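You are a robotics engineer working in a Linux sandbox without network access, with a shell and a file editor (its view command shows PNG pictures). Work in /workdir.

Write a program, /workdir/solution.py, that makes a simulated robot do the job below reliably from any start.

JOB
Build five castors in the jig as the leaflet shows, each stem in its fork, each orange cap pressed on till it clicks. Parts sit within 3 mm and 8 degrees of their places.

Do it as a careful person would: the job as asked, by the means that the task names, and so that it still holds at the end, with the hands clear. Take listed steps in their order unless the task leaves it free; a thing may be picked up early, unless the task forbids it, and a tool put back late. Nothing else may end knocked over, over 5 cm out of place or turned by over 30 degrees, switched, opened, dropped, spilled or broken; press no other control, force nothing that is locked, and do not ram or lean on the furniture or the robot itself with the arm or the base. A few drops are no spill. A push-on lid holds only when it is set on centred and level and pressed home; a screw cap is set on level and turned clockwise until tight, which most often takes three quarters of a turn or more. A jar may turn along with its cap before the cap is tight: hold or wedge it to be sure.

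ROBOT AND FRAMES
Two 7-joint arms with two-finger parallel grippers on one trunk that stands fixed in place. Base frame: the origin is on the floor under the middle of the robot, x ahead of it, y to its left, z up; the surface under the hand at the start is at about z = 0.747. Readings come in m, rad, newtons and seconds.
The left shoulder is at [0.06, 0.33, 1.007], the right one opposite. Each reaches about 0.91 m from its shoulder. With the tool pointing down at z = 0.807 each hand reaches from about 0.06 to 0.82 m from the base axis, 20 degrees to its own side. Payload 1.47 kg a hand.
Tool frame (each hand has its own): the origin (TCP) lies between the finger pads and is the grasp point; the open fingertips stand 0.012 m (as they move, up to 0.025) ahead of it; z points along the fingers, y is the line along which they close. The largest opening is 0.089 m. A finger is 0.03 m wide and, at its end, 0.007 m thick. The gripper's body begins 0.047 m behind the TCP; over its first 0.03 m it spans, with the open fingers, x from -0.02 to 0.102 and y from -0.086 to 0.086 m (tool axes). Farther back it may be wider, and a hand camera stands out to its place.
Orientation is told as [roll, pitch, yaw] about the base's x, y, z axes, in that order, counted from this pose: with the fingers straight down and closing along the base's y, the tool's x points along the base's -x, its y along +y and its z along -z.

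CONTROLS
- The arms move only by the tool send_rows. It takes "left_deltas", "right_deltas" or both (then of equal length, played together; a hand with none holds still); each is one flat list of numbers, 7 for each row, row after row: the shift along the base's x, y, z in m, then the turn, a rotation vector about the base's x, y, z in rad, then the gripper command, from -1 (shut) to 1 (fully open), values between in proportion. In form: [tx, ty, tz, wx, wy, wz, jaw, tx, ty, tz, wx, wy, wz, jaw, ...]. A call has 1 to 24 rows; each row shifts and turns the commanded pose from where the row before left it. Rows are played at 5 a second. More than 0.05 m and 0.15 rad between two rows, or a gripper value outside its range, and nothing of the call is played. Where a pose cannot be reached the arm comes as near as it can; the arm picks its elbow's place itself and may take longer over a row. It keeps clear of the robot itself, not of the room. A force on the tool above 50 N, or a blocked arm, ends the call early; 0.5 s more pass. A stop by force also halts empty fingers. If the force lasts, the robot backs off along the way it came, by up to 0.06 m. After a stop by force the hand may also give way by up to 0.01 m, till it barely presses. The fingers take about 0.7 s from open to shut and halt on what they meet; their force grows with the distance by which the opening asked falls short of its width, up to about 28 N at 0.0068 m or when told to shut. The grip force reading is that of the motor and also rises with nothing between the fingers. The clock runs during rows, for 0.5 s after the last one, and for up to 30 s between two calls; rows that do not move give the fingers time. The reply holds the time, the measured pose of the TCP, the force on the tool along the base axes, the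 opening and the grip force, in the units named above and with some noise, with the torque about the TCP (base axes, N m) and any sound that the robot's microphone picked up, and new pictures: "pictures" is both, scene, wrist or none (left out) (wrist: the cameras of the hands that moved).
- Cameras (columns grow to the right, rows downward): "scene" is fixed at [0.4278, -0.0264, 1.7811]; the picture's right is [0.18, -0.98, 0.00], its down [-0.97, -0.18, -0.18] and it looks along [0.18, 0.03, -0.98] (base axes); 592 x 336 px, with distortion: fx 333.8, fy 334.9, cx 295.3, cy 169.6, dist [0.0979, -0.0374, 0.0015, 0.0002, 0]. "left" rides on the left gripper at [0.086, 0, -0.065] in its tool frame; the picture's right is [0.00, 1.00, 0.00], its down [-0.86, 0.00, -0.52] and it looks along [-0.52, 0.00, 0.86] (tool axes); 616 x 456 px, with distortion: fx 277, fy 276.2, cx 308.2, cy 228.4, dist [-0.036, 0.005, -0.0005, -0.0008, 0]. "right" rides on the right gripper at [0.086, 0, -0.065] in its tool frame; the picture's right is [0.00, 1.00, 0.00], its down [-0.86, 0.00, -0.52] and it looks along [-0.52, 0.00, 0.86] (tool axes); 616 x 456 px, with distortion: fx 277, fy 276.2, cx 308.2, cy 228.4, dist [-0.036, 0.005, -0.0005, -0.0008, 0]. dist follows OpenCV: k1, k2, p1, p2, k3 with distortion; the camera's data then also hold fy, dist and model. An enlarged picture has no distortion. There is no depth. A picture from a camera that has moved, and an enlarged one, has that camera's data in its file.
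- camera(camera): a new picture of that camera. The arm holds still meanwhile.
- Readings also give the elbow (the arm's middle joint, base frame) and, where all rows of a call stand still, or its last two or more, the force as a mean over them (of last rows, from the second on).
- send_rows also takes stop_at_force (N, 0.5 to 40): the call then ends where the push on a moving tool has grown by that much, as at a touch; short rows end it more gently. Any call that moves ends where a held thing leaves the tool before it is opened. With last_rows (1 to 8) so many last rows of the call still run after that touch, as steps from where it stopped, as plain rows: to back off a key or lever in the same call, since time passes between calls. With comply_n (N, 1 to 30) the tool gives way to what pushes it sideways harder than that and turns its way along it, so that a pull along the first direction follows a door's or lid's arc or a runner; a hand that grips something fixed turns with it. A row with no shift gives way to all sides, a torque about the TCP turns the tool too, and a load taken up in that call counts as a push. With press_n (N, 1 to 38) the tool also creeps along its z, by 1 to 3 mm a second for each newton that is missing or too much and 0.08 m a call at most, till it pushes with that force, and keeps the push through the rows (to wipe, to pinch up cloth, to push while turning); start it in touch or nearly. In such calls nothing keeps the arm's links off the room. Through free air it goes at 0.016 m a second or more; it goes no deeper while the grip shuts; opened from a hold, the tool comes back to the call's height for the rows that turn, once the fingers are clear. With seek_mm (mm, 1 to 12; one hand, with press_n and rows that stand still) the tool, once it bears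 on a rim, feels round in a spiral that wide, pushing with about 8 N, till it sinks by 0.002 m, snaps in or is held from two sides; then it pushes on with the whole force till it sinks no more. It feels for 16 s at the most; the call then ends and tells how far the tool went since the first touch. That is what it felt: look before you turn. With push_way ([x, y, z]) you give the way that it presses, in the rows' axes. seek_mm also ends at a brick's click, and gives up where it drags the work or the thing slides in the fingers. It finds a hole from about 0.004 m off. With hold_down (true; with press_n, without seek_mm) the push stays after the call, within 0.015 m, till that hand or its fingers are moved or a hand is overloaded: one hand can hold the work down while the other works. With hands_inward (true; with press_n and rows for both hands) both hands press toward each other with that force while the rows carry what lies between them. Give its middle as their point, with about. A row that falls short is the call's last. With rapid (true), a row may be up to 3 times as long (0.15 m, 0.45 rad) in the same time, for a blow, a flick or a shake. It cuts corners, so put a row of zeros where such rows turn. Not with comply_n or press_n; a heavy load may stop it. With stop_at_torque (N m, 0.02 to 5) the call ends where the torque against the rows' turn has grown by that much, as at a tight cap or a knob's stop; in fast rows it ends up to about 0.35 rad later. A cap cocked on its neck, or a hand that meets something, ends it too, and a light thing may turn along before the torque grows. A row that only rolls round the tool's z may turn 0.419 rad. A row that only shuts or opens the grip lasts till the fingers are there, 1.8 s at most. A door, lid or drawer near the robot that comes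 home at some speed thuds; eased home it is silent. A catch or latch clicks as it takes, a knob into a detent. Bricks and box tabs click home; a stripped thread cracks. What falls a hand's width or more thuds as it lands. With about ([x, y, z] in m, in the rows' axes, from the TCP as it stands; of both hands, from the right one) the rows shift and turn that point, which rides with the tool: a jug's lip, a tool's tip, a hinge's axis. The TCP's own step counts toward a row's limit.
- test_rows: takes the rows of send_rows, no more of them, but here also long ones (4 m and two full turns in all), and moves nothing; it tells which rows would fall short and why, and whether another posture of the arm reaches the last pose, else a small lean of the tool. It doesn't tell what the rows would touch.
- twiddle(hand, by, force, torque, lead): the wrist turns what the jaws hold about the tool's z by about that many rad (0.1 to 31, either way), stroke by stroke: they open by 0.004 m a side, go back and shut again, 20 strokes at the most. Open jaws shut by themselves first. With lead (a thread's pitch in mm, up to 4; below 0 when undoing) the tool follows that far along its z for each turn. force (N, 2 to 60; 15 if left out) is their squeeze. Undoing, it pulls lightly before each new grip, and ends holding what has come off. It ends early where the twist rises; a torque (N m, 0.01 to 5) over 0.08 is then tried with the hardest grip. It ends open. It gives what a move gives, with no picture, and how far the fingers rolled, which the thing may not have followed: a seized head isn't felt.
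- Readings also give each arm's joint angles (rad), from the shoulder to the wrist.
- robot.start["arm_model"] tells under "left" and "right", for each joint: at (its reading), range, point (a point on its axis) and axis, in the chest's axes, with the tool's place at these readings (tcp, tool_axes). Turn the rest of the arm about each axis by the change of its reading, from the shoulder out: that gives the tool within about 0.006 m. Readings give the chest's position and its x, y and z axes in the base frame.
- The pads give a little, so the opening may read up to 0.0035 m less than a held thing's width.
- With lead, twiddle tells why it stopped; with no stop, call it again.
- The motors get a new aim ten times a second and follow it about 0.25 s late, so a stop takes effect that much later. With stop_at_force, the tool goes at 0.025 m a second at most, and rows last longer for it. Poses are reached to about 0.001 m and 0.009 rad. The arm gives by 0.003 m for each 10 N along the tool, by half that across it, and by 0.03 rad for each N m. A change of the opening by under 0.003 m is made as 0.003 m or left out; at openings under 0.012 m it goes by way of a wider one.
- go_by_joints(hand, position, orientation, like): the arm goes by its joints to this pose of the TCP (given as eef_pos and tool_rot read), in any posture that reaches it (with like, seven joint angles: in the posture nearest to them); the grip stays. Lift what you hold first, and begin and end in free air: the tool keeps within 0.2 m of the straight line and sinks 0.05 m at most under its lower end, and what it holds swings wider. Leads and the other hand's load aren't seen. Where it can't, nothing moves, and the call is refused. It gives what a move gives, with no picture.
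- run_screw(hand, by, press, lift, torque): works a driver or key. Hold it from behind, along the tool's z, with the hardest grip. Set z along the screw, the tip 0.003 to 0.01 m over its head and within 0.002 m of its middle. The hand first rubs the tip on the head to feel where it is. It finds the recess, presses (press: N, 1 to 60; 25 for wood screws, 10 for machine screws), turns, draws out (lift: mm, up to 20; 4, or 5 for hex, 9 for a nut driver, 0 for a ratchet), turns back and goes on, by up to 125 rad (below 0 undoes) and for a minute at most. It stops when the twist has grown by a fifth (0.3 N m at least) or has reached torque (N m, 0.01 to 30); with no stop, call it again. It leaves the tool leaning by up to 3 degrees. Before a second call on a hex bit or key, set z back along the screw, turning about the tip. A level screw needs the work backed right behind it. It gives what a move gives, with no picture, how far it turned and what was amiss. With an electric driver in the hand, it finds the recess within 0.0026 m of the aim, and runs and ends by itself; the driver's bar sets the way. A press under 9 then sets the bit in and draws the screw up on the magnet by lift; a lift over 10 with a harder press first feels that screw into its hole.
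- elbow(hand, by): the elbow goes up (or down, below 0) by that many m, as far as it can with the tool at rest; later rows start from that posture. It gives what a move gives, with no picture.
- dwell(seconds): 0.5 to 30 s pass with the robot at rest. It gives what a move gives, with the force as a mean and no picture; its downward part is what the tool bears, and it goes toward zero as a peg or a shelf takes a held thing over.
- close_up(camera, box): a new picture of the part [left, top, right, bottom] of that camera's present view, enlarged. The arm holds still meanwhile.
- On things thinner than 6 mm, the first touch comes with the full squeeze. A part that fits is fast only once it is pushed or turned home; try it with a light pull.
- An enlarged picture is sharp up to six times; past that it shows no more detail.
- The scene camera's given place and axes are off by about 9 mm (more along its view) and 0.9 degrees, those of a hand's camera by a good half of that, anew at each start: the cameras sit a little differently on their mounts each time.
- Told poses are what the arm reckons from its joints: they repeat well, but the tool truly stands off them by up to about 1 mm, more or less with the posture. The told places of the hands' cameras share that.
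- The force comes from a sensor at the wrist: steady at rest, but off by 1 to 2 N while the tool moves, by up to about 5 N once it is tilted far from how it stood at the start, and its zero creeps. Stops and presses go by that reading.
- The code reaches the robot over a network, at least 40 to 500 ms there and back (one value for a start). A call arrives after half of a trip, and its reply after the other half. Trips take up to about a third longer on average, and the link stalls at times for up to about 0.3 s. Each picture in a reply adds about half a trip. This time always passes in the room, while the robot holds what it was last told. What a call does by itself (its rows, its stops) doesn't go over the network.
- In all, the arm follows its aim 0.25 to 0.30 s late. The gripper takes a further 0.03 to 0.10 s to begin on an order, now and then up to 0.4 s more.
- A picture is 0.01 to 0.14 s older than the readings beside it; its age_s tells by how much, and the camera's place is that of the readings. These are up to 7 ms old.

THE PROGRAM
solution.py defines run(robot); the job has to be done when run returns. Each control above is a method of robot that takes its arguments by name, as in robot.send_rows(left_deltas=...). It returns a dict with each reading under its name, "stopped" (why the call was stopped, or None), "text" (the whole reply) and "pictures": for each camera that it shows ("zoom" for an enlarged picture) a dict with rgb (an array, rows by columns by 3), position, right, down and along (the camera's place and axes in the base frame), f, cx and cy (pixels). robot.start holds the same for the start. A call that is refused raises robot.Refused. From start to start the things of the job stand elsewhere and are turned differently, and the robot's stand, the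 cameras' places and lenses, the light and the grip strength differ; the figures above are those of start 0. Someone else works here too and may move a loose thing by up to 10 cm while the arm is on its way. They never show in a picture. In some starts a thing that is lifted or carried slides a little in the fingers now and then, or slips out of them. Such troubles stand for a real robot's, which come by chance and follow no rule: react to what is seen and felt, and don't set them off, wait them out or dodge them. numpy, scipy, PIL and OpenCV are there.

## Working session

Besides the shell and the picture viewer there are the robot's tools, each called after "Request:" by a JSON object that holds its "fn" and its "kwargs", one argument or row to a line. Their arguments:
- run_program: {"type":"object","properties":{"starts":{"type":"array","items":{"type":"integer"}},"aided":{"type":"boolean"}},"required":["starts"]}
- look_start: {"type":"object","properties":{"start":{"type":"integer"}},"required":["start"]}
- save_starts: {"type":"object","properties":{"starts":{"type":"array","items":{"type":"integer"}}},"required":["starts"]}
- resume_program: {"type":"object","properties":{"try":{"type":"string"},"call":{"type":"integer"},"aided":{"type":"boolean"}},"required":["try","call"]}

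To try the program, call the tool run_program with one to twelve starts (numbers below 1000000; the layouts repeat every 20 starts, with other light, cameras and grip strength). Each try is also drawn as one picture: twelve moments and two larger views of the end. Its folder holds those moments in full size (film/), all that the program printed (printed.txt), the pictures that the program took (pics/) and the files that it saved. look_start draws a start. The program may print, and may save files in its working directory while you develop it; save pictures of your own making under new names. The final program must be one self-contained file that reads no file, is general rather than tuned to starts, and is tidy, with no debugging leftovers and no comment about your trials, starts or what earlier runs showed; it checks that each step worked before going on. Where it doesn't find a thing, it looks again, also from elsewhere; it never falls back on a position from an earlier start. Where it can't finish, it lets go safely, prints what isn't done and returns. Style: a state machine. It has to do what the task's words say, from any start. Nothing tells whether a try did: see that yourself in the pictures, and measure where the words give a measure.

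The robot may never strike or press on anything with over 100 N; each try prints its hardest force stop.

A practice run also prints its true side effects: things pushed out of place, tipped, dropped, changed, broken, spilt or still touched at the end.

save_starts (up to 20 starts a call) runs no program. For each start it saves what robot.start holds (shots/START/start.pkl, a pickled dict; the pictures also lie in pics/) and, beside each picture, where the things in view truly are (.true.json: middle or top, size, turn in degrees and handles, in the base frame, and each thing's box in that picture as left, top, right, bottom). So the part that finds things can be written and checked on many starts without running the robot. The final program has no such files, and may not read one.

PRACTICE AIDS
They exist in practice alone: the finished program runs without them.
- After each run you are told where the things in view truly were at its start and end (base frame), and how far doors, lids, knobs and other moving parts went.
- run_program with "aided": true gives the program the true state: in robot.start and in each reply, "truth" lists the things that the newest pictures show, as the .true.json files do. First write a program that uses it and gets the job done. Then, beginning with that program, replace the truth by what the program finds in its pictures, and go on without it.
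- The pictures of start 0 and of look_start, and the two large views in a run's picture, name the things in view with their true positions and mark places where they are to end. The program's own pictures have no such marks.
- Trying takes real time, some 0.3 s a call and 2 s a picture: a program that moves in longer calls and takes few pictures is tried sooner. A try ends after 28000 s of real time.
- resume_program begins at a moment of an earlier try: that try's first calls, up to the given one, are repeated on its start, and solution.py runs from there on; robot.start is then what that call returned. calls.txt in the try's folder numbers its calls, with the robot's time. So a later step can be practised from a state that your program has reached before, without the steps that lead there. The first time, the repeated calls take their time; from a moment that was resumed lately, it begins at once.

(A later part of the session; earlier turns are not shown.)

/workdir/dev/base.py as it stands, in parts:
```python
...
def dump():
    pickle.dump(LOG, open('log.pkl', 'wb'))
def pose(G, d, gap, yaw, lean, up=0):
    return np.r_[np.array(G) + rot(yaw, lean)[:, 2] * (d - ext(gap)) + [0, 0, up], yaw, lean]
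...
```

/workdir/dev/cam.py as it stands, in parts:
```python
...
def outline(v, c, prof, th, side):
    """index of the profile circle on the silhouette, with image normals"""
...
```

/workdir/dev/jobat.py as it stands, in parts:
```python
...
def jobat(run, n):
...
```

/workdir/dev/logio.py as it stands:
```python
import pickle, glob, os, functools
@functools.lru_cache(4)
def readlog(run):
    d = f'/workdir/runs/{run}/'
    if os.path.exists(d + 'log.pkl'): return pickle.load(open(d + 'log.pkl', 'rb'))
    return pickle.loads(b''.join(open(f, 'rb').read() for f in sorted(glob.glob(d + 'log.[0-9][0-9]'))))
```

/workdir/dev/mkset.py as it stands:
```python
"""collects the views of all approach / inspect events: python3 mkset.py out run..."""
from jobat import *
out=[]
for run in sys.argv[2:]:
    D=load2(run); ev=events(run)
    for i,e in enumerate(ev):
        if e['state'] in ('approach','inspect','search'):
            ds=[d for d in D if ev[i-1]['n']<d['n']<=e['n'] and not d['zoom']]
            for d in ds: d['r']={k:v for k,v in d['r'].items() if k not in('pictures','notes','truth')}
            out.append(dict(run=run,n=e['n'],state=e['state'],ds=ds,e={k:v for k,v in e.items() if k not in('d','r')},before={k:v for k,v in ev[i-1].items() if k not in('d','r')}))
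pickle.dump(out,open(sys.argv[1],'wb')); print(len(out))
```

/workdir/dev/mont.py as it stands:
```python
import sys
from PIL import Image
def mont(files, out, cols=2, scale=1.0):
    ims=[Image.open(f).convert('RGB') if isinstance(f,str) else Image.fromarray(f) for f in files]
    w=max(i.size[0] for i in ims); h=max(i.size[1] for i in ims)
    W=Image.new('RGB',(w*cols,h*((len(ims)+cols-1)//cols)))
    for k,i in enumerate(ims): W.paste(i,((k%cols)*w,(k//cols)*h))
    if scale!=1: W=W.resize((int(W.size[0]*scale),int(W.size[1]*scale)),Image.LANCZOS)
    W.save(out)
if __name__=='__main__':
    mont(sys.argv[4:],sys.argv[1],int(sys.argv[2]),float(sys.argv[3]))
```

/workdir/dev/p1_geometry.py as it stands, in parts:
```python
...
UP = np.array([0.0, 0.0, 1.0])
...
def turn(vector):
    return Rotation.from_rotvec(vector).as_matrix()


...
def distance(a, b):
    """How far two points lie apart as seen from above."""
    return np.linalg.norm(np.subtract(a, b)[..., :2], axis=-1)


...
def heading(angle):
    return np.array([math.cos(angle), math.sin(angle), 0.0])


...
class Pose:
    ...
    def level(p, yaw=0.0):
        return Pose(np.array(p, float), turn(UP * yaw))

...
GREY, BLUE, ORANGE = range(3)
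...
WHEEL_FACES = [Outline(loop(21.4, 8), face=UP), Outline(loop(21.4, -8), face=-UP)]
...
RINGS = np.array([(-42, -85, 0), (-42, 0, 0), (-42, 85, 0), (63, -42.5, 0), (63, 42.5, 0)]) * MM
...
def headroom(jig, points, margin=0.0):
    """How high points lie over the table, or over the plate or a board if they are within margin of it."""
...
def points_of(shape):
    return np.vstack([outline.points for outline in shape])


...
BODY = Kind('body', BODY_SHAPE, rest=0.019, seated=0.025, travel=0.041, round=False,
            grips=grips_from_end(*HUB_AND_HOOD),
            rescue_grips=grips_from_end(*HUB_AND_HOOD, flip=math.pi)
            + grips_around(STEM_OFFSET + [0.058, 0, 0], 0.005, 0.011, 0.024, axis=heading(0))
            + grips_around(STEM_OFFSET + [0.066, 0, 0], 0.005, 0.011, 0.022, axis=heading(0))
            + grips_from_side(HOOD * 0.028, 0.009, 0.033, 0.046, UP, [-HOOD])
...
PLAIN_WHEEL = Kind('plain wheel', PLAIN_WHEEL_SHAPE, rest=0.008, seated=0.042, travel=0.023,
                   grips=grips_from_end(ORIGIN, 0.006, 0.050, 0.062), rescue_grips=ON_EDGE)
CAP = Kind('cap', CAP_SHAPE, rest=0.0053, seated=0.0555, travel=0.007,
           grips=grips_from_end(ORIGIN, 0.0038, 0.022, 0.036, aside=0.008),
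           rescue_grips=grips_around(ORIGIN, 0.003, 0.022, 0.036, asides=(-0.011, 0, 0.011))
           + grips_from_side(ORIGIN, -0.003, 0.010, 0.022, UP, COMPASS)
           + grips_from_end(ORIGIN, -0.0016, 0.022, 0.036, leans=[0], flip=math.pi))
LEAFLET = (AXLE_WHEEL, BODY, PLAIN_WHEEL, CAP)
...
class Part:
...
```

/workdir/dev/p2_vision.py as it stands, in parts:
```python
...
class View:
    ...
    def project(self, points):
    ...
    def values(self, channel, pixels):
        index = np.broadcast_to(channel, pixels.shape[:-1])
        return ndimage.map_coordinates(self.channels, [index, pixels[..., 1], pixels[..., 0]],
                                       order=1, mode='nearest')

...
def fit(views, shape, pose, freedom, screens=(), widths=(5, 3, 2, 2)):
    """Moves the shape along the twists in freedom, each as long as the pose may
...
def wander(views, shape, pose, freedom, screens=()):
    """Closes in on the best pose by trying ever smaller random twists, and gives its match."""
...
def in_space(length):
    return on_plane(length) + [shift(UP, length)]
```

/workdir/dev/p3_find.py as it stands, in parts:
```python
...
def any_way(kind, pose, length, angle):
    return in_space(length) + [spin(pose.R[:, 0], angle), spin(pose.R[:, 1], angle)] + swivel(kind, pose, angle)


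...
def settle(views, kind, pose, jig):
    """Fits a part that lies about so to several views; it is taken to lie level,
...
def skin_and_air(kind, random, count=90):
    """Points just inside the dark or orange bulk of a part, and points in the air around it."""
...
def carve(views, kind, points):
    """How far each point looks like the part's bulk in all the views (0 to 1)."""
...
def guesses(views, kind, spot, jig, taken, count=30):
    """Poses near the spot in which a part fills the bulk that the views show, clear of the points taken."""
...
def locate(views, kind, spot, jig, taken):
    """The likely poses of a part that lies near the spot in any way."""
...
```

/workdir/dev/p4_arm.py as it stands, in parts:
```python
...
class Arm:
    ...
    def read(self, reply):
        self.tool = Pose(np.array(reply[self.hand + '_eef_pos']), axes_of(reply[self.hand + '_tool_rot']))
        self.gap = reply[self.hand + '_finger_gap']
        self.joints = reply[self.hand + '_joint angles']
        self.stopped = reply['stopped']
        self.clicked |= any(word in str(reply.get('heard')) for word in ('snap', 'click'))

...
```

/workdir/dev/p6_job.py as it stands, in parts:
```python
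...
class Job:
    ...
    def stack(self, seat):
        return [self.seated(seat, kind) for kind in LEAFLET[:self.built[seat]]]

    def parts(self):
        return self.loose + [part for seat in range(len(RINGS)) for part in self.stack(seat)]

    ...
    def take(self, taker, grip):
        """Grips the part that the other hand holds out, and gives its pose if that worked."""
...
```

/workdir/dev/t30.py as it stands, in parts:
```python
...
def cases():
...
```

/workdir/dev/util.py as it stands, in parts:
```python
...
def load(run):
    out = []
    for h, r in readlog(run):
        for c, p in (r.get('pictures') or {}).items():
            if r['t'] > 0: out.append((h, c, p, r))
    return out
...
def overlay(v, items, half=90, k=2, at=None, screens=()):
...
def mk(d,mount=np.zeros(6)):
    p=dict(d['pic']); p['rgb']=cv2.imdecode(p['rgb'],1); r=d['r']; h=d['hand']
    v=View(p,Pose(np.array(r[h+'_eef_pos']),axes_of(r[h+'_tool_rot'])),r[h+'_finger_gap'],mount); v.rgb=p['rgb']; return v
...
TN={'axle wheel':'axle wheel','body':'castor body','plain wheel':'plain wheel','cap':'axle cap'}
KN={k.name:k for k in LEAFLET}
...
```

```bash
cd /workdir/dev; export OMP_NUM_THREADS=1; cat jobat.py t29.py util.py | head -120; python3 mkset.py /tmp/set19.pkl 019_start44 019_start45 019_start46 019_start47 019_start48 019_start49; free -g
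```

```text
import sys; sys.path.insert(0,'/workdir/dev')
from logio import readlog
from util import *
def jobat(run, n):
    L=readlog(run)
    class R: start=L[0][2]; Refused=Exception
    s=Job(R); ev=events(run)
    for e in ev:
        if e['jig']:
            a=[a for a in s.arms if a.hand==e['hand']][0]; a.mount=e['mount']; a.jig=Pose(*e['jig'])
    e=[e for e in ev if e['n']<=n][-1]
    s.arm=[a for a in s.arms if a.hand==e['hand']][0]; s.jig=s.arm.jig; s.built=e['built']
    for a in s.arms: a.jig=a.jig or s.jig; a.read(e['r'])
    s.loose=[Part(KN[k],Pose(p,R)) for k,p,R in e.get('loose',[])]; s.pegs=[Pose(*p) for p in e.get('pegs',[])]
    return s
from jobat import *
from PIL import Image
S=pickle.load(open(sys.argv[1],'rb')); ims=[]
for a in sys.argv[2:]:
    r,n,i,*at=a.split(':'); x=[x for x in S if x['run'].endswith(r) and x['n']==int(n)][0]; e=x['e']
    v=mk(x['ds'][int(i)],e['mount'])
    at=np.array([float(t) for t in at[0].split(',')])*MM if at else (e['cleared'][-1] if x['state']=='inspect' else e['pose'][0])
    im=overlay(v,[],half=100,k=1.65,at=at).copy(); cv2.putText(im,a,(3,14),0,0.5,(255,255,0),1); ims.append(im)
while len(ims)%4: ims.append(ims[0]*0)
Image.fromarray(np.vstack([np.hstack(ims[i:i+4]) for i in range(0,len(ims),4)])).save('/tmp/a.png')
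import sys; sys.path.insert(0,'/workdir/dev')
from logio import readlog
import sys, pickle, glob, time
sys.path.insert(0,'/workdir/dev')
from mont import mont
for _f in sorted(glob.glob('/workdir/dev/p[0-9]_*.py')): exec(compile(open(_f).read(), _f, 'exec'))
np.set_printoptions(precision=4, suppress=True, linewidth=200)
def load(run):
    out = []
    for h, r in readlog(run):
        for c, p in (r.get('pictures') or {}).items():
            if r['t'] > 0: out.append((h, c, p, r))
    return out
def mkview(d, mount):
    h,c,p,r=d
    v=View(p, Pose(np.array(r[h+'_eef_pos']), Rotation.from_euler('xyz', r[h+'_tool_rot']).as_matrix()@TOOL_DOWN), r[h+'_finger_gap'], mount); v.rgb=np.asarray(p['rgb']); v.r=r
    return v
def overlay(v, items, half=90, k=2, at=None, screens=()):
    c=v.project(items[0][1].p if at is None else at)
    M=np.array([[k,0,k*(half-c[0])],[0,k,k*(half-c[1])]],float)
    im=cv2.warpAffine((255*(v.rgb/255.)**0.7).astype(np.uint8),M,(int(2*half*k),int(2*half*k)),flags=cv2.INTER_CUBIC)
    for shape,pose in items:
        e=Edges(v,shape,pose,screens).snap(pose,2)
        for u,g in zip(v.project(pose(e.points)),e.found&(abs(e.offset)<1.2)):
            q=M@np.r_[u,1]; cv2.circle(im,(int(round(q[0])),int(round(q[1]))),1,(0,255,0) if g else (255,0,0),-1)
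    return im
def load2(run):
    """list of dicts: n, hand, pic, tool, gap, truth, t"""
    out=[]; last=None; truth=None
    for n,(name,kw,r) in enumerate(readlog(run)):
        if 'left_eef_pos' in r: last=r
        truth=r.get('truth') or truth
        if n==0: continue
        for c,p in (r.get('pictures') or {}).items():
            h=kw.get('camera',c)
            if h=='scene': continue
            out.append(dict(n=n,hand=h,zoom=c=='zoom',pic=p,r=last,truth=truth))
    return out
def mk(d,mount=np.zeros(6)):
    p=dict(d['pic']); p['rgb']=cv2.imdecode(p['rgb'],1); r=d['r']; h=d['hand']
    v=View(p,Pose(np.array(r[h+'_eef_pos']),axes_of(r[h+'_tool_rot'])),r[h+'_finger_gap'],mount); v.rgb=p['rgb']; return v
def events(run):
    """yield (state, next, note, d) with d the newest picture"""
    L=readlog(run); D={d['n']:d for d in load2(run)}; cur=None; out=[]; last=None; truth=None
    for n,(name,kw,r) in enumerate(L):
        cur=D.get(n,cur); truth=r.get('truth') or truth
        if 'left_eef_pos' in r: last=r
        for s,nx,note in r.get('notes',[]): out.append(dict(state=s,next=nx,n=n,d=cur,r=last,truth=truth,**note))
    return out
TN={'axle wheel':'axle wheel','body':'castor body','plain wheel':'plain wheel','cap':'axle cap'}
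KN={k.name:k for k in LEAFLET}
def truepose(truth,kind,near):
    ts=[t for t in truth if t['name']==TN[kind]]
    if not ts: return None,None
    def P(t):
        Q=Pose.level(t['centre'],np.radians(t['yaw']+90))
        Q.p=Q({'axle wheel':[0,0,-0.0205],'body':[-0.0205,-0.0015,0]}.get(kind,[0,0,0])); return Q
    t=min(ts,key=lambda t:np.linalg.norm(P(t).p-near))
    return (P(t),t) if np.linalg.norm(P(t).p-near)<0.03 else (None,None)
Kind.__repr__=lambda s:s.name
375
               total        used        free      shared  buff/cache   available
Mem:               3           0           2           0           1           3
Swap:              0           0           0
```

```bash
cd /workdir/dev; export OMP_NUM_THREADS=1; python3 t29.py /tmp/set19.pkl 48:322:0 48:322:1 48:322:2 48:322:3 46:214:0 46:214:1 46:214:2 46:214:3 45:543:0:514,26,757 45:543:1:514,26,757 45:543:2:514,26,757 45:543:3:514,26,757
```

```text
(no output)
```

View /tmp/a.png

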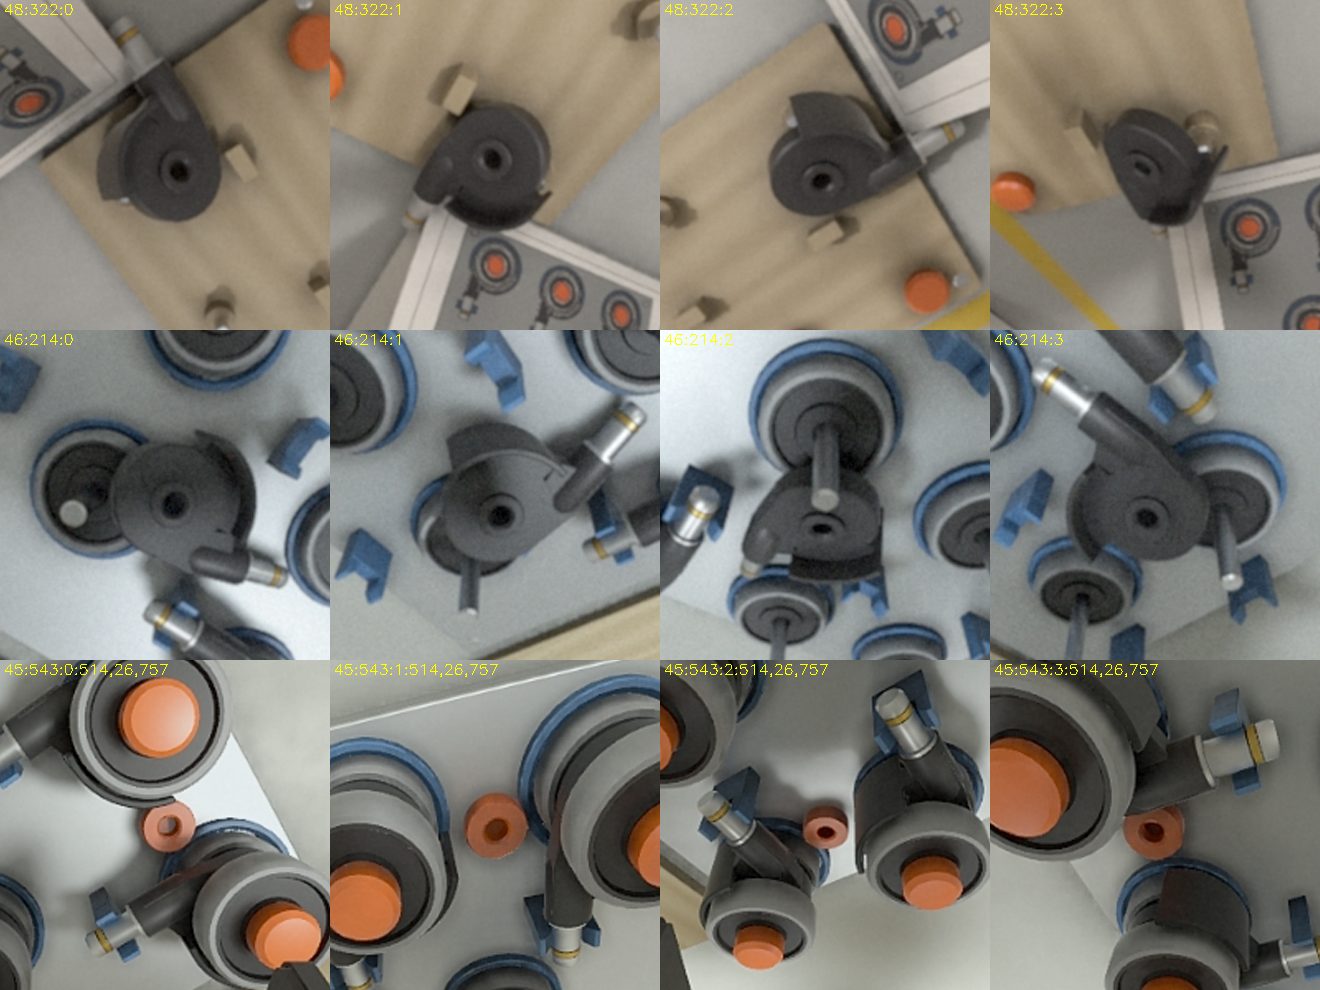

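```bash
cd /workdir/dev; export OMP_NUM_THREADS=1; cat > t38.py <<'EOF'
from jobat import *
from PIL import Image
S=pickle.load(open(sys.argv[1],'rb')); r,n=sys.argv[2].split(':')
x=[x for x in S if x['run'].endswith(r) and x['n']==int(n)][0]; e=x['e']; kind=KN[e['wanted']]
s=jobat(x['run'],x['before']['n']); V=[mk(d,e['mount']) for d in x['ds']]; jig=Pose(*e['jig']); spot=e['cleared'][-1]
taken=np.reshape([p.pose.p for p in s.parts()],(-1,3))
G=guesses(V,kind,spot,jig,taken)
T=[wander(V,kind.shape,p,any_way(kind,p,0.003,0.15)) for p in G]
for k,(g,(p,m)) in enumerate(zip(G,T)):
    q=settle(V,kind,p,jig); print(k,(g.p*1e3).round(),'t%d'%np.degrees(g.tilt),'m%.2f'%m,(q.pose.p*1e3).round(),'t%d s%.2f h%.1f'%(np.degrees(q.pose.tilt),q.support,headroom(jig,q.points,-0.002).min()*1e3))
EOF
python3 t38.py /tmp/set19.pkl 48:322
```

```text
0 [ 822. -227.  770.] t120 m0.38 [ 829. -225.  767.] t134 s0.35 h-2.5
1 [ 824. -219.  770.] t119 m0.38 [ 829. -225.  768.] t138 s0.35 h-1.7
2 [ 824. -223.  772.] t127 m0.39 [ 829. -224.  766.] t141 s0.37 h-2.1
3 [ 828. -226.  767.] t131 m0.39 [ 829. -223.  764.] t144 s0.37 h-5.4
4 [ 822. -213.  771.] t115 m0.28 [ 820. -212.  762.] t125 s0.28 h-26.5
5 [ 821. -206.  765.] t136 m0.35 [ 821. -212.  766.] t163 s0.35 h-0.7
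6 [ 807. -219.  768.] t99 m0.34 [ 811. -219.  765.] t94 s0.38 h-5.9
7 [ 821. -229.  765.] t42 m0.35 [ 820. -227.  759.] t49 s0.33 h-9.3
8 [ 817. -229.  767.] t51 m0.36 [ 819. -228.  760.] t51 s0.38 h-8.7
9 [ 818. -228.  763.] t35 m0.38 [ 818. -223.  758.] t31 s0.38 h-6.3
10 [ 811. -227.  769.] t61 m0.37 [ 817. -230.  760.] t45 s0.36 h-7.7
11 [ 813. -229.  768.] t56 m0.41 [ 816. -229.  760.] t56 s0.41 h-9.3
12 [ 820. -228.  769.] t61 m0.41 [ 830. -232.  759.] t53 s0.39 h-16.1
13 [ 830. -219.  766.] t139 m0.37 [ 829. -223.  765.] t145 s0.32 h-2.7
14 [ 811. -219.  776.] t111 m0.46 [ 814. -218.  777.] t113 s0.45 h-11.2
15 [ 818. -208.  762.] t149 m0.30 [ 817. -210.  755.] t144 s0.33 h-11.0
16 [ 824. -226.  770.] t26 m0.31 [ 823. -224.  769.] t12 s0.31 h-2.3
17 [ 824. -225.  767.] t7 m0.37 [ 829. -222.  762.] t10 s0.32 h-8.7
18 [ 817. -211.  768.] t95 m0.31 [ 818. -210.  764.] t81 s0.29 h-7.1
19 [ 824. -219.  773.] t106 m0.39 [ 829. -225.  767.] t138 s0.35 h-1.8
20 [ 816. -217.  775.] t123 m0.42 [ 816. -216.  773.] t113 s0.46 h-10.9
21 [ 820. -216.  768.] t101 m0.29 [ 821. -215.  761.] t90 s0.30 h-8.9
22 [ 811. -223.  769.] t81 m0.35 [ 812. -219.  766.] t94 s0.37 h-4.9
23 [ 823. -218.  768.] t137 m0.38 [ 829. -224.  767.] t139 s0.33 h-2.3
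24 [ 808. -225.  767.] t67 m0.37 [ 809. -227.  767.] t61 s0.39 h-2.8
25 [ 819. -228.  765.] t37 m0.38 [ 818. -223.  757.] t24 s0.35 h-5.6
26 [ 823. -229.  767.] t52 m0.38 [ 829. -226.  766.] t45 s0.34 h-1.6
27 [ 819. -225.  768.] t124 m0.32 [ 818. -225.  767.] t133 s0.30 h-1.4
28 [ 825. -226.  763.] t22 m0.33 [ 829. -224.  767.] t10 s0.30 h-0.4
29 [ 806. -223.  768.] t71 m0.37 [ 809. -227.  767.] t62 s0.37 h-3.1
```

```bash
cd /workdir/dev; export OMP_NUM_THREADS=1; cat > t39.py <<'EOF'
from jobat import *
from PIL import Image
S=pickle.load(open('/tmp/set19.pkl','rb'))
x=[x for x in S if x['run'].endswith('48') and x['n']==322][0]; e=x['e']; kind=BODY
V=[mk(d,e['mount']) for d in x['ds']]; jig=Pose(*e['jig']); spot=e['cleared'][-1]
best=[]
for a in np.radians(np.arange(0,360,45)):
    p=Pose(np.array([.812,-.220,.768]),turn(heading(a)*0.45))
    p,m=wander(V,kind.shape,p,any_way(kind,p,0.003,0.15)); q=settle(V,kind,p,jig); best.append((q.support,m,q))
s,m,q=max(best,key=lambda t:t[0]); print(s,m,q.pose.p,np.degrees(q.pose.tilt),np.degrees(q.pose.yaw),headroom(jig,q.points,-0.002).min())
step=0.002; low = np.r_[spot[:2] - 0.09, jig.p[2] - 0.02]
grid = low + step * np.stack(np.meshgrid(*map(np.arange, (90, 90, 58)), indexing='ij'), -1)
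bulk=carve(V,kind,grid); skin,air=skin_and_air(kind,np.random.default_rng(0))
def sc(p):
    f=lambda P:ndimage.map_coordinates(bulk,((p(P)-low)/step).T,order=1).mean()
    return f(skin),f(air),f(skin)-0.7*f(air)
print(sc(q.pose),[np.round(sc(g),2) for g in guesses(V,kind,spot,jig,np.zeros((0,3)))[::6]])
ims=[overlay(v,[q.figure],half=100,k=1.65) for v in V]
b=[cv2.resize((255*np.dstack([m]*3)).astype(np.uint8),(330,330)) for m in (bulk[:,:,18],bulk[:,:,24],bulk[45].T[::-1],bulk[:,44].T[::-1])]
Image.fromarray(np.vstack([np.hstack(ims),np.hstack(b)])).save('/tmp/a.png')
print([v.camera.p for v in V])
EOF
python3 t39.py
```

```text
0.8036890645586298 0.6155794814441617 [ 0.8114 -0.2201  0.7637] 28.62878884813304 1.1156805774244265 -0.0003943184074954899
(np.float64(0.9188318828330891), np.float64(0.5007054906574837), np.float64(0.5683380393728505)) [array([0.88, 0.33, 0.65]), array([0.89, 0.39, 0.62]), array([0.83, 0.33, 0.6 ]), array([0.92, 0.46, 0.6 ]), array([0.85, 0.36, 0.59])]
[array([ 0.836 , -0.2394,  0.9619]), array([ 0.7135, -0.2756,  0.9292]), array([ 0.835 , -0.1983,  0.9628]), array([ 0.6835, -0.168 ,  0.9099])]
```

View /tmp/a.png

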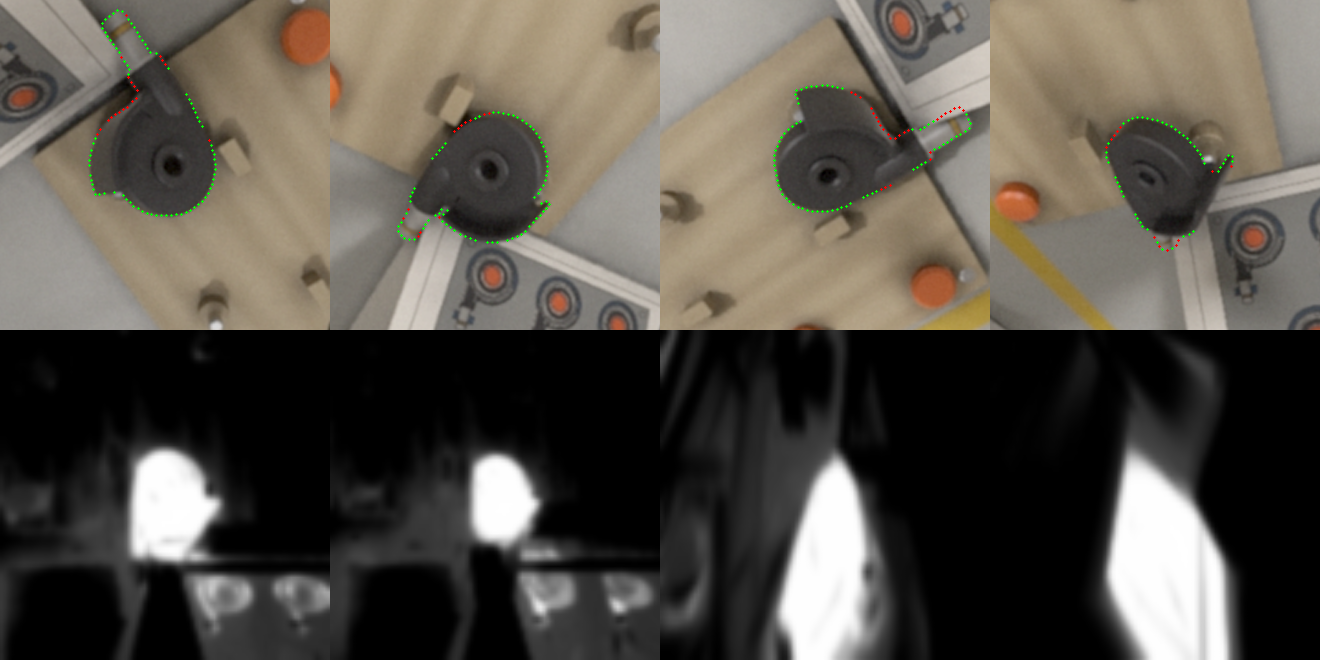

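```bash
cd /workdir/dev; export OMP_NUM_THREADS=1; mkdir -p old4; cp p?_*.py old4/; cat > mkcases.py <<'EOF'
"""distinct inspect events with a fallen part near the spot -> /tmp/cases.pkl"""
from jobat import *
NK={v:KN[k] for k,v in TN.items()}
out=[]; seen=set()
for f in sys.argv[1:]:
    for x in pickle.load(open(f,'rb')):
        if x['state']!='inspect': continue
        spot=x['e']['cleared'][-1]; tr=x['ds'][0]['truth']
        t=min(tr,key=lambda t:distance(t['centre'],spot)) if tr else None
        if not t or distance(t['centre'],spot)>0.04 or t['tilt']<4: continue
        key=(x['run'],tuple(np.round(np.array(t['centre'])*200)),tuple(x['e']['built']))
        if key in seen: continue
        seen.add(key); x['t']=t; x['kind']=NK[t['name']].name; out.append(x)
old=pickle.load(open('/tmp/cases.pkl','rb')) if glob.glob('/tmp/cases.pkl') else []
old+=[x for x in out if all((x['run'],x['n'])!=(o['run'],o['n']) for o in old)]
pickle.dump(old,open('/tmp/cases.pkl','wb')); print(len(old))
EOF
python3 mkcases.py /tmp/set18.pkl /tmp/set19.pkl
cat > t40.py <<'EOF'
"""locate against the truth: t40.py 0|1 [patch.py]"""
from jobat import *
if len(sys.argv)>2 and sys.argv[2]!='-': exec(open(sys.argv[2]).read())
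S=pickle.load(open('/tmp/cases.pkl','rb')); T=[]
for k,x in enumerate(S):
    if k%2!=int(sys.argv[1]): continue
    if len(sys.argv)>3 and x['kind'][0] not in sys.argv[3]: continue
    e=x['e']; V=[mk(d,e['mount']) for d in x['ds']]; jig=Pose(*e['jig']); kind=KN[x['kind']]; t=x['t']; spot=e['cleared'][-1]
    V=[v for i,v in enumerate(V) if all(np.linalg.norm(v.camera.p-o.camera.p)>0.01 for o in V[:i])]
    known=[Part(KN[n],Pose(p,R)) for n,p,R in x['before']['loose'] if distance(p,t['centre'])>0.03]
    known+=[Part(K,jig@Pose.level(RINGS[i]+UP*K.seated)) for i,c in enumerate(e['built']) for K in LEAFLET[:c]]
    taken=np.reshape([p.pose.p for p in known],(-1,3))
    t0=time.time(); f=locate(V,kind,spot,jig,taken) if 'screens' not in locate.__code__.co_varnames else locate(V,kind,spot,jig,known); f.sort(key=lambda p:-p.support); T.append(time.time()-t0)
    if not f: print(x['run'][-2:],x['n'],kind.name[0],'NONE'); continue
    b=f[0]; d=abs(np.degrees(b.pose.tilt)-t['tilt']); d=min(d,abs(180-np.degrees(b.pose.tilt)-t['tilt'])) if kind is PLAIN_WHEEL else d
    ok=d<7 and b.likely
    print('%s:%d%s t%d>%d s%.2f x%d%s'%(x['run'][-2:],x['n'],kind.name[0],t['tilt'],np.degrees(b.pose.tilt),b.support,sum(p.support>b.support-0.04 for p in f),'' if ok else ' MISS'),end=' | ',flush=True)
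print('\nmean time %.1f'%np.mean(T))
EOF
cat > both.sh <<'EOF'
export OMP_NUM_THREADS=1; cd /workdir/dev; f=$1; shift
python3 $f 0 "$@" > /tmp/o0.txt 2>&1 & python3 $f 1 "$@" > /tmp/o1.txt 2>&1; wait; cat /tmp/o0.txt /tmp/o1.txt
EOF
sh both.sh t40.py
```

```text
39
38:239b t48>47 s0.69 x1 | 38:276b t11>172 s0.88 x3 MISS | 39:60c t90>90 s0.81 x8 | 39:258a t90>90 s0.74 x1 | 39:292b t15>13 s0.81 x6 | 39:384b t165>164 s0.60 x4 | 40:122a t118>117 s0.83 x3 | 40:318b t164>159 s0.81 x6 | 42:60c t180>179 s0.99 x8 | 42:153c t180>180 s1.00 x8 | 42:412p t13>13 s0.92 x8 | 43:75c t124>125 s1.00 x5 | 43:190a t29>30 s0.87 x4 | 43:321b t165>164 s0.83 x5 | 46:214b t16>15 s0.63 x1 | 47:294b t15>15 s0.90 x6 | 47:347b t15>15 s0.83 x6 | 47:402b t15>15 s0.81 x8 | 47:455b t38>38 s0.78 x6 | 48:322b t28>141 s0.37 x3 MISS | 
mean time 8.2
38:262b t172>171 s0.82 x3 | 38:312b t155>153 s0.78 x8 | 39:180a t30>30 s0.93 x3 | 39:268b t76>76 s0.85 x8 | 39:344b t123>123 s0.77 x8 | 40:87a t12>12 s0.88 x8 | 40:178b t165>118 s0.22 x7 MISS | 40:360b t165>164 s0.88 x4 | 42:116c t180>179 s1.00 x8 | 42:320b t14>11 s0.61 x6 | 42:436p t177>0 s0.88 x8 | 43:166a t23>24 s0.90 x5 | 43:234b t31>30 s0.79 x7 | 44:192b t37>37 s0.81 x8 | 46:418b t16>12 s0.58 x2 | 47:320b t15>15 s0.87 x8 | 47:374b t15>15 s0.91 x8 | 47:429b t15>15 s0.94 x8 | 48:166a t117>116 s0.83 x1 | 
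mean time 9.4
```

```bash
cd /workdir/dev; export OMP_NUM_THREADS=1; cat > x1.py <<'EOF'
SIGHTS = Rotation.from_quat(np.random.default_rng(0).normal(size=(500, 4))).apply(UP)
RIMW = 1.0
@lru_cache
def skin_and_rims(kind):
    """Points just inside the dark or orange bulk of a part and, for each line of sight, points just off its outline."""
    solids = [o.points for o in kind.shape if o.face is None and o.sign] or [points_of(WHEEL_FACES)]
    corners = np.vstack(solids)
    points = np.random.default_rng(0).uniform(corners.min(0) - 0.01, corners.max(0) + 0.01, (12000, 3))
    planes = [ConvexHull(solid).equations for solid in solids]
    height = np.min([(points @ plane[:, :3].T + plane[:, 3]).max(1) for plane in planes], 0)
    skin, air = points[(-0.002 < height) & (height < 0)], points[(0.003 < height) & (height < 0.007)]
    rims = []
    for sight in SIGHTS:
        gaps = cKDTree(np.cross(skin, sight)).query(np.cross(air, sight))[0]
        rims.append(air[gaps > 0.004][:32])
    return skin[:70], np.array(rims)
from scipy.spatial import cKDTree

def carve(view, kind, points):
    pixels = view.project(points)
    if kind is CAP:
        value = view.values(ORANGE, pixels)
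        look = (value - np.median(value)) / 0.25
    else:
        value = np.log(view.values(GREY, pixels))
        dark, light = np.percentile(value, [3, 70])
        look = 1.4 * (light - value) / (light - dark)
    return ndimage.gaussian_filter(np.clip(look, 0, 1), 0.8)

def guesses(views, kind, spot, jig, taken, count=30):
    step, random = 0.002, np.random.default_rng(0)
    low = np.r_[spot[:2] - 0.09, jig.p[2] - 0.02]
    grid = low + step * np.stack(np.meshgrid(*map(np.arange, (90, 90, 58)), indexing='ij'), -1)
    looks = [carve(view, kind, grid) for view in views]
    room = np.min(looks, 0)
    for point in taken[distance(taken, spot) < 0.12]:
        room[np.linalg.norm((grid - point) * [1, 1, 2.5], axis=-1) < 0.02] = -1
    room[headroom(jig, grid) < -0.002] = -2
    skin, rims = skin_and_rims(kind)
    middle = skin.mean(0)

    def score(places, axes):
        def mean(volume, points):
            cells = ((points - middle) @ axes.transpose(0, 2, 1) + (places - low)[:, None]) / step + 0.5
            return volume.take(np.ravel_multi_index(np.moveaxis(cells.astype(int), -1, 0), room.shape, mode='clip')).mean(1)

        return mean(room, skin) - RIMW * np.mean([mean(look, rims[np.abs((view.camera.p - spot) @ axes @ SIGHTS.T).argmax(1)])
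                                           for view, look in zip(views, looks)], 0)

    odds = (np.maximum(room, 0.01) ** 3 * np.exp(-0.5 * (distance(grid, spot) / 0.016) ** 2)).ravel()
    places = random.choice(grid.reshape(-1, 3), 20000, p=odds / odds.sum())
    axes = Rotation.from_quat(random.normal(size=(len(places), 4))).as_matrix()
    scores = score(places, axes)
    for keep, spread in ((3000, 1), (3000, 1), (1000, 0.8), (1000, 0.6), (600, 0.4), (600, 0.3)):
        best = np.argsort(-scores)[:keep]
        places, axes, scores = places[best], axes[best], scores[best]
        for _ in range(8):
            twists = random.normal(0, spread, (2, keep, 3))
            trial = places + 0.004 * twists[0], turn(0.25 * twists[1]) @ axes
            new = score(*trial)
            better = new > scores
            places[better], axes[better], scores[better] = trial[0][better], trial[1][better], new[better]
    marks = np.array([UP, -UP]) * 0.025 if kind.round else skin
    poses = []
    for k in np.argsort(-scores):
        pose = Pose(places[k] - axes[k] @ middle, axes[k])
        if len(poses) < count and all(np.abs(pose(marks) - other(marks)).max() > 0.01 for other in poses):
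            poses.append(pose)
    return poses
EOF
sh both.sh t40.py x1.py
```

```text
38:239b t48>47 s0.69 x1 | 38:276b t11>172 s0.88 x3 MISS | 39:60c t90>90 s0.81 x8 | 39:258a t90>90 s0.74 x1 | 39:292b t15>13 s0.81 x6 | 39:384b t165>164 s0.60 x4 | 40:122a t118>117 s0.83 x3 | 40:318b t164>159 s0.81 x6 | 42:60c t180>179 s0.99 x8 | 42:153c t180>180 s1.00 x8 | 42:412p t13>13 s0.92 x8 | 43:75c t124>125 s1.00 x5 | 43:190a t29>30 s0.87 x4 | 43:321b t165>164 s0.83 x5 | 46:214b t16>15 s0.63 x1 | 47:294b t15>15 s0.90 x6 | 47:347b t15>15 s0.83 x6 | 47:402b t15>15 s0.81 x8 | 47:455b t38>38 s0.78 x6 | 48:322b t28>141 s0.37 x3 MISS | 
mean time 8.2
38:262b t172>171 s0.82 x3 | 38:312b t155>153 s0.78 x8 | 39:180a t30>30 s0.93 x3 | 39:268b t76>76 s0.85 x8 | 39:344b t123>123 s0.77 x8 | 40:87a t12>12 s0.88 x8 | 40:178b t165>118 s0.22 x7 MISS | 40:360b t165>164 s0.88 x4 | 42:116c t180>179 s1.00 x8 | 42:320b t14>11 s0.61 x6 | 42:436p t177>0 s0.88 x8 | 43:166a t23>24 s0.90 x5 | 43:234b t31>30 s0.79 x7 | 44:192b t37>37 s0.81 x8 | 46:418b t16>12 s0.58 x2 | 47:320b t15>15 s0.87 x8 | 47:374b t15>15 s0.91 x8 | 47:429b t15>15 s0.94 x8 | 48:166a t117>116 s0.83 x1 | 
mean time 9.5
```

```bash
cd /workdir/dev; sed -i "s|^if len(sys.argv)>2 and sys.argv\[2\]!='-': exec(open(sys.argv\[2\]).read())|import util\nif len(sys.argv)>2 and sys.argv[2]!='-': exec(open(sys.argv[2]).read(),util.__dict__); locate=util.locate|" t40.py; sh both.sh t40.py x1.py
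```

```text
38:239b t48>43 s0.60 x2 | 38:276b t11>172 s0.88 x6 MISS | 39:60c t90>90 s0.81 x7 | 39:258a t90>90 s0.75 x2 | 39:292b t15>13 s0.81 x6 | 39:384b t165>164 s0.59 x5 | 40:122a t118>117 s0.82 x1 | 40:318b t164>160 s0.81 x5 | 42:60c t180>180 s0.99 x8 | 42:153c t180>179 s1.00 x8 | 42:412p t13>13 s0.92 x8 | 43:75c t124>125 s1.00 x2 | 43:190a t29>30 s0.86 x2 | 43:321b t165>164 s0.83 x1 | 46:214b t16>15 s0.63 x1 | 47:294b t15>15 s0.90 x6 | 47:347b t15>15 s0.83 x3 | 47:402b t15>15 s0.81 x4 | 47:455b t38>38 s0.78 x5 | 48:322b t28>28 s0.80 x8 | 
mean time 8.5
38:262b t172>171 s0.82 x7 | 38:312b t155>153 s0.78 x7 | 39:180a t30>30 s0.92 x3 | 39:268b t76>76 s0.85 x7 | 39:344b t123>123 s0.77 x1 | 40:87a t12>12 s0.88 x5 | 40:178b t165>65 s0.23 x4 MISS | 40:360b t165>164 s0.88 x6 | 42:116c t180>179 s1.00 x8 | 42:320b t14>11 s0.61 x6 | 42:436p t177>0 s0.89 x8 | 43:166a t23>24 s0.91 x2 | 43:234b t31>30 s0.79 x5 | 44:192b t37>37 s0.81 x6 | 46:418b t16>12 s0.60 x2 | 47:320b t15>15 s0.87 x8 | 47:374b t15>15 s0.91 x8 | 47:429b t15>15 s0.94 x8 | 48:166a t117>116 s0.83 x2 | 
mean time 9.6
```

```bash
cd /workdir/dev; export OMP_NUM_THREADS=1; cat > cases.py <<'EOF'
from jobat import *
import util
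def case(x):
    e=x['e']; V=[mk(d,e['mount']) for d in x['ds']]; jig=Pose(*e['jig']); kind=KN[x['kind']]; t=x['t']; spot=e['cleared'][-1]
    V=[v for i,v in enumerate(V) if all(np.linalg.norm(v.camera.p-o.camera.p)>0.01 for o in V[:i])]
    known=[Part(KN[n],Pose(p,R)) for n,p,R in x['before']['loose'] if distance(p,t['centre'])>0.03]
    known+=[Part(K,jig@Pose.level(RINGS[i]+UP*K.seated)) for i,c in enumerate(e['built']) for K in LEAFLET[:c]]
    return V,kind,spot,jig,known,np.reshape([p.pose.p for p in known],(-1,3))
def name(x): return '%s:%d%s'%(x['run'][-2:],x['n'],x['kind'][0])
def off(kind,a,b):
    marks=np.array([UP,-UP])*0.025 if kind.round else points_of(kind.shape)[::7]
    d=np.linalg.norm(a(marks)-b(marks),axis=1).mean()
    return min(d,np.linalg.norm(a(marks)-b(marks[::-1]),axis=1).mean()) if kind in(PLAIN_WHEEL,CAP) else d
def truths():
    T={}
    for f in glob.glob('/tmp/true?.pkl'): T.update(pickle.load(open(f,'rb')))
    return {k:Pose(*v) for k,v in T.items()}
EOF
cat > t41.py <<'EOF'
from cases import *
exec(open('x1.py').read(),util.__dict__)
f='/tmp/true%s.pkl'%sys.argv[1]; T=pickle.load(open(f,'rb')) if glob.glob(f) else {}
for k,x in enumerate(pickle.load(open('/tmp/cases.pkl','rb'))):
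    if k%2!=int(sys.argv[1]) or name(x) in T: continue
    V,kind,spot,jig,known,taken=case(x)
    b=max(util.locate(V,kind,spot,jig,taken),key=lambda p:p.support,default=None)
    if b and b.likely: T[name(x)]=(b.pose.p,b.pose.R)
pickle.dump(T,open(f,'wb')); print(len(T))
EOF
cat > t42.py <<'EOF'
"""rank of the first good guess"""
from cases import *
T=truths(); old=util.guesses
exec(open('x1.py').read(),util.__dict__); new=util.guesses
for k,x in enumerate(pickle.load(open('/tmp/cases.pkl','rb'))):
    if k%2!=int(sys.argv[1]) or name(x) not in T or x['kind']=='cap': continue
    V,kind,spot,jig,known,taken=case(x); line=name(x)
    for f,w in ((old,0),(new,0.5),(new,1),(new,2)):
        util.RIMW=w; G=f(V,kind,spot,jig,taken,count=60); d=np.array([off(kind,g,T[name(x)]) for g in G])*1e3
        line+=' | %2s %4.1f'%(np.argmax(d<8) if d.min()<8 else '--',d.min())
    print(line,flush=True)
EOF
sh both.sh t41.py; sh both.sh t42.py
```

```text
20
18
Traceback (most recent call last):
  File "/workdir/dev/t42.py", line 9, in <module>
    util.RIMW=w; G=f(V,kind,spot,jig,taken,count=60); d=np.array([off(kind,g,T[name(x)]) for g in G])*1e3
                   ~^^^^^^^^^^^^^^^^^^^^^^^^^^^^^^^^
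  File "/workdir/dev/p3_find.py", line 205, in guesses
    bulk = carve(views, kind, grid)
  File "<string>", line 20, in carve
AttributeError: 'list' object has no attribute 'project'
Traceback (most recent call last):
  File "/workdir/dev/t42.py", line 9, in <module>
    util.RIMW=w; G=f(V,kind,spot,jig,taken,count=60); d=np.array([off(kind,g,T[name(x)]) for g in G])*1e3
                   ~^^^^^^^^^^^^^^^^^^^^^^^^^^^^^^^^
  File "/workdir/dev/p3_find.py", line 205, in guesses
    bulk = carve(views, kind, grid)
  File "<string>", line 20, in carve
AttributeError: 'list' object has no attribute 'project'
```

```bash
cd /workdir/dev; sed -i 's/carve(view, kind/carve2(view, kind/' x1.py; sh both.sh t42.py
```

```text
38:239b |  1  5.3 | --  8.2 | 13  6.6 | -- 28.7
38:276b | 19  4.5 |  3  5.8 |  2  5.1 | --  9.0
39:258a | -- 12.4 | -- 10.3 | -- 11.7 | -- 18.7
39:292b |  1  4.5 |  0  3.5 |  0  4.3 |  2  2.9
39:384b |  1  4.0 |  3  4.2 |  0  3.9 | 18  6.9
40:122a | -- 12.9 | --  9.5 | 45  6.9 | -- 45.5
40:318b |  6  3.9 |  1  5.2 |  2  7.5 |  5  6.3
42:412p | 13  7.9 | 15  6.7 | 14  7.4 | -- 10.2
43:190a |  6  5.3 |  2  7.1 |  5  7.6 | -- 10.6
43:321b |  0  5.0 |  2  3.6 | 14  2.6 | -- 17.4
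46:214b |  9  6.1 | 41  3.5 |  6  0.8 | 24  7.3
47:294b |  7  5.6 |  0  2.5 |  0  4.4 |  1  4.5
47:347b |  0  3.5 |  0  3.7 |  1  2.8 |  6  3.2
47:402b |  0  5.4 |  0  4.5 |  1  4.8 |  6  4.7
47:455b | 14  5.1 |  1  3.4 |  1  2.5 |  4  3.4
48:322b | 32  4.3 |  0  5.6 |  0  5.4 |  0  4.4
38:262b | 17  4.5 | 26  7.1 | 11  4.1 | -- 12.4
38:312b |  0  4.2 |  0  2.5 |  0  3.5 |  1  5.9
39:180a | -- 12.9 | -- 15.2 | -- 11.6 | -- 48.4
39:268b |  0  1.8 |  0  2.7 |  0  4.9 |  0  3.5
39:344b |  0  2.5 |  0  4.1 |  5  5.9 | 30  2.3
40:87a | 14  3.6 | -- 11.6 | -- 13.1 | -- 12.1
40:360b | -- 12.7 |  0  2.4 |  1  4.9 | 25  4.6
42:320b |  6  5.2 |  0  3.8 |  1  5.8 | --  9.6
42:436p |  6  7.1 |  0  6.8 | 15  3.7 | --  9.0
43:166a | -- 15.5 | -- 13.4 | -- 15.0 | -- 15.6
43:234b |  1  5.9 |  1  5.9 |  1  3.6 |  4  5.2
44:192b |  0  5.6 |  0  3.4 |  0  6.2 |  0  4.3
46:418b |  6  5.4 |  1  6.5 |  0  4.5 | -- 50.8
47:320b |  0  5.4 |  0  7.0 |  0  3.8 |  2  4.6
47:374b |  3  4.8 |  0  5.9 |  0  3.0 |  2  3.3
47:429b |  1  4.7 |  0  2.5 |  0  4.6 |  0  3.2
48:166a | -- 10.9 | --  9.6 | -- 11.0 | -- 44.4
```

```bash
cd /workdir/dev; export OMP_NUM_THREADS=1; cat > t43.py <<'EOF'
from cases import *
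from PIL import Image
T=truths(); rows=[]
for x in pickle.load(open('/tmp/cases.pkl','rb')):
    if name(x) not in sys.argv[1:]: continue
    V,kind,spot,jig,known,taken=case(x); p=T[name(x)]
    rows.append(np.hstack([overlay(v,[(kind.shape,p)],half=80,k=1.9) for v in (V*2)[:4]]))
    print(name(x),fit(V,kind.shape,p,in_space(0.001)).support,fit(V,kind.shape,p,in_space(0.001),[k.figure for k in known]).support)
Image.fromarray(np.vstack(rows)).save('/tmp/a.png')
EOF
python3 t43.py 46:214b 46:418b 42:320b 39:384b
```

```text
39:384b 0.5932300631095812 0.7248908296943231
42:320b 0.6186926605504587 0.6186926605504587
46:214b 0.6257372654155496 0.7625000000000001
46:418b 0.6037837837837837 0.7527426160337554
```

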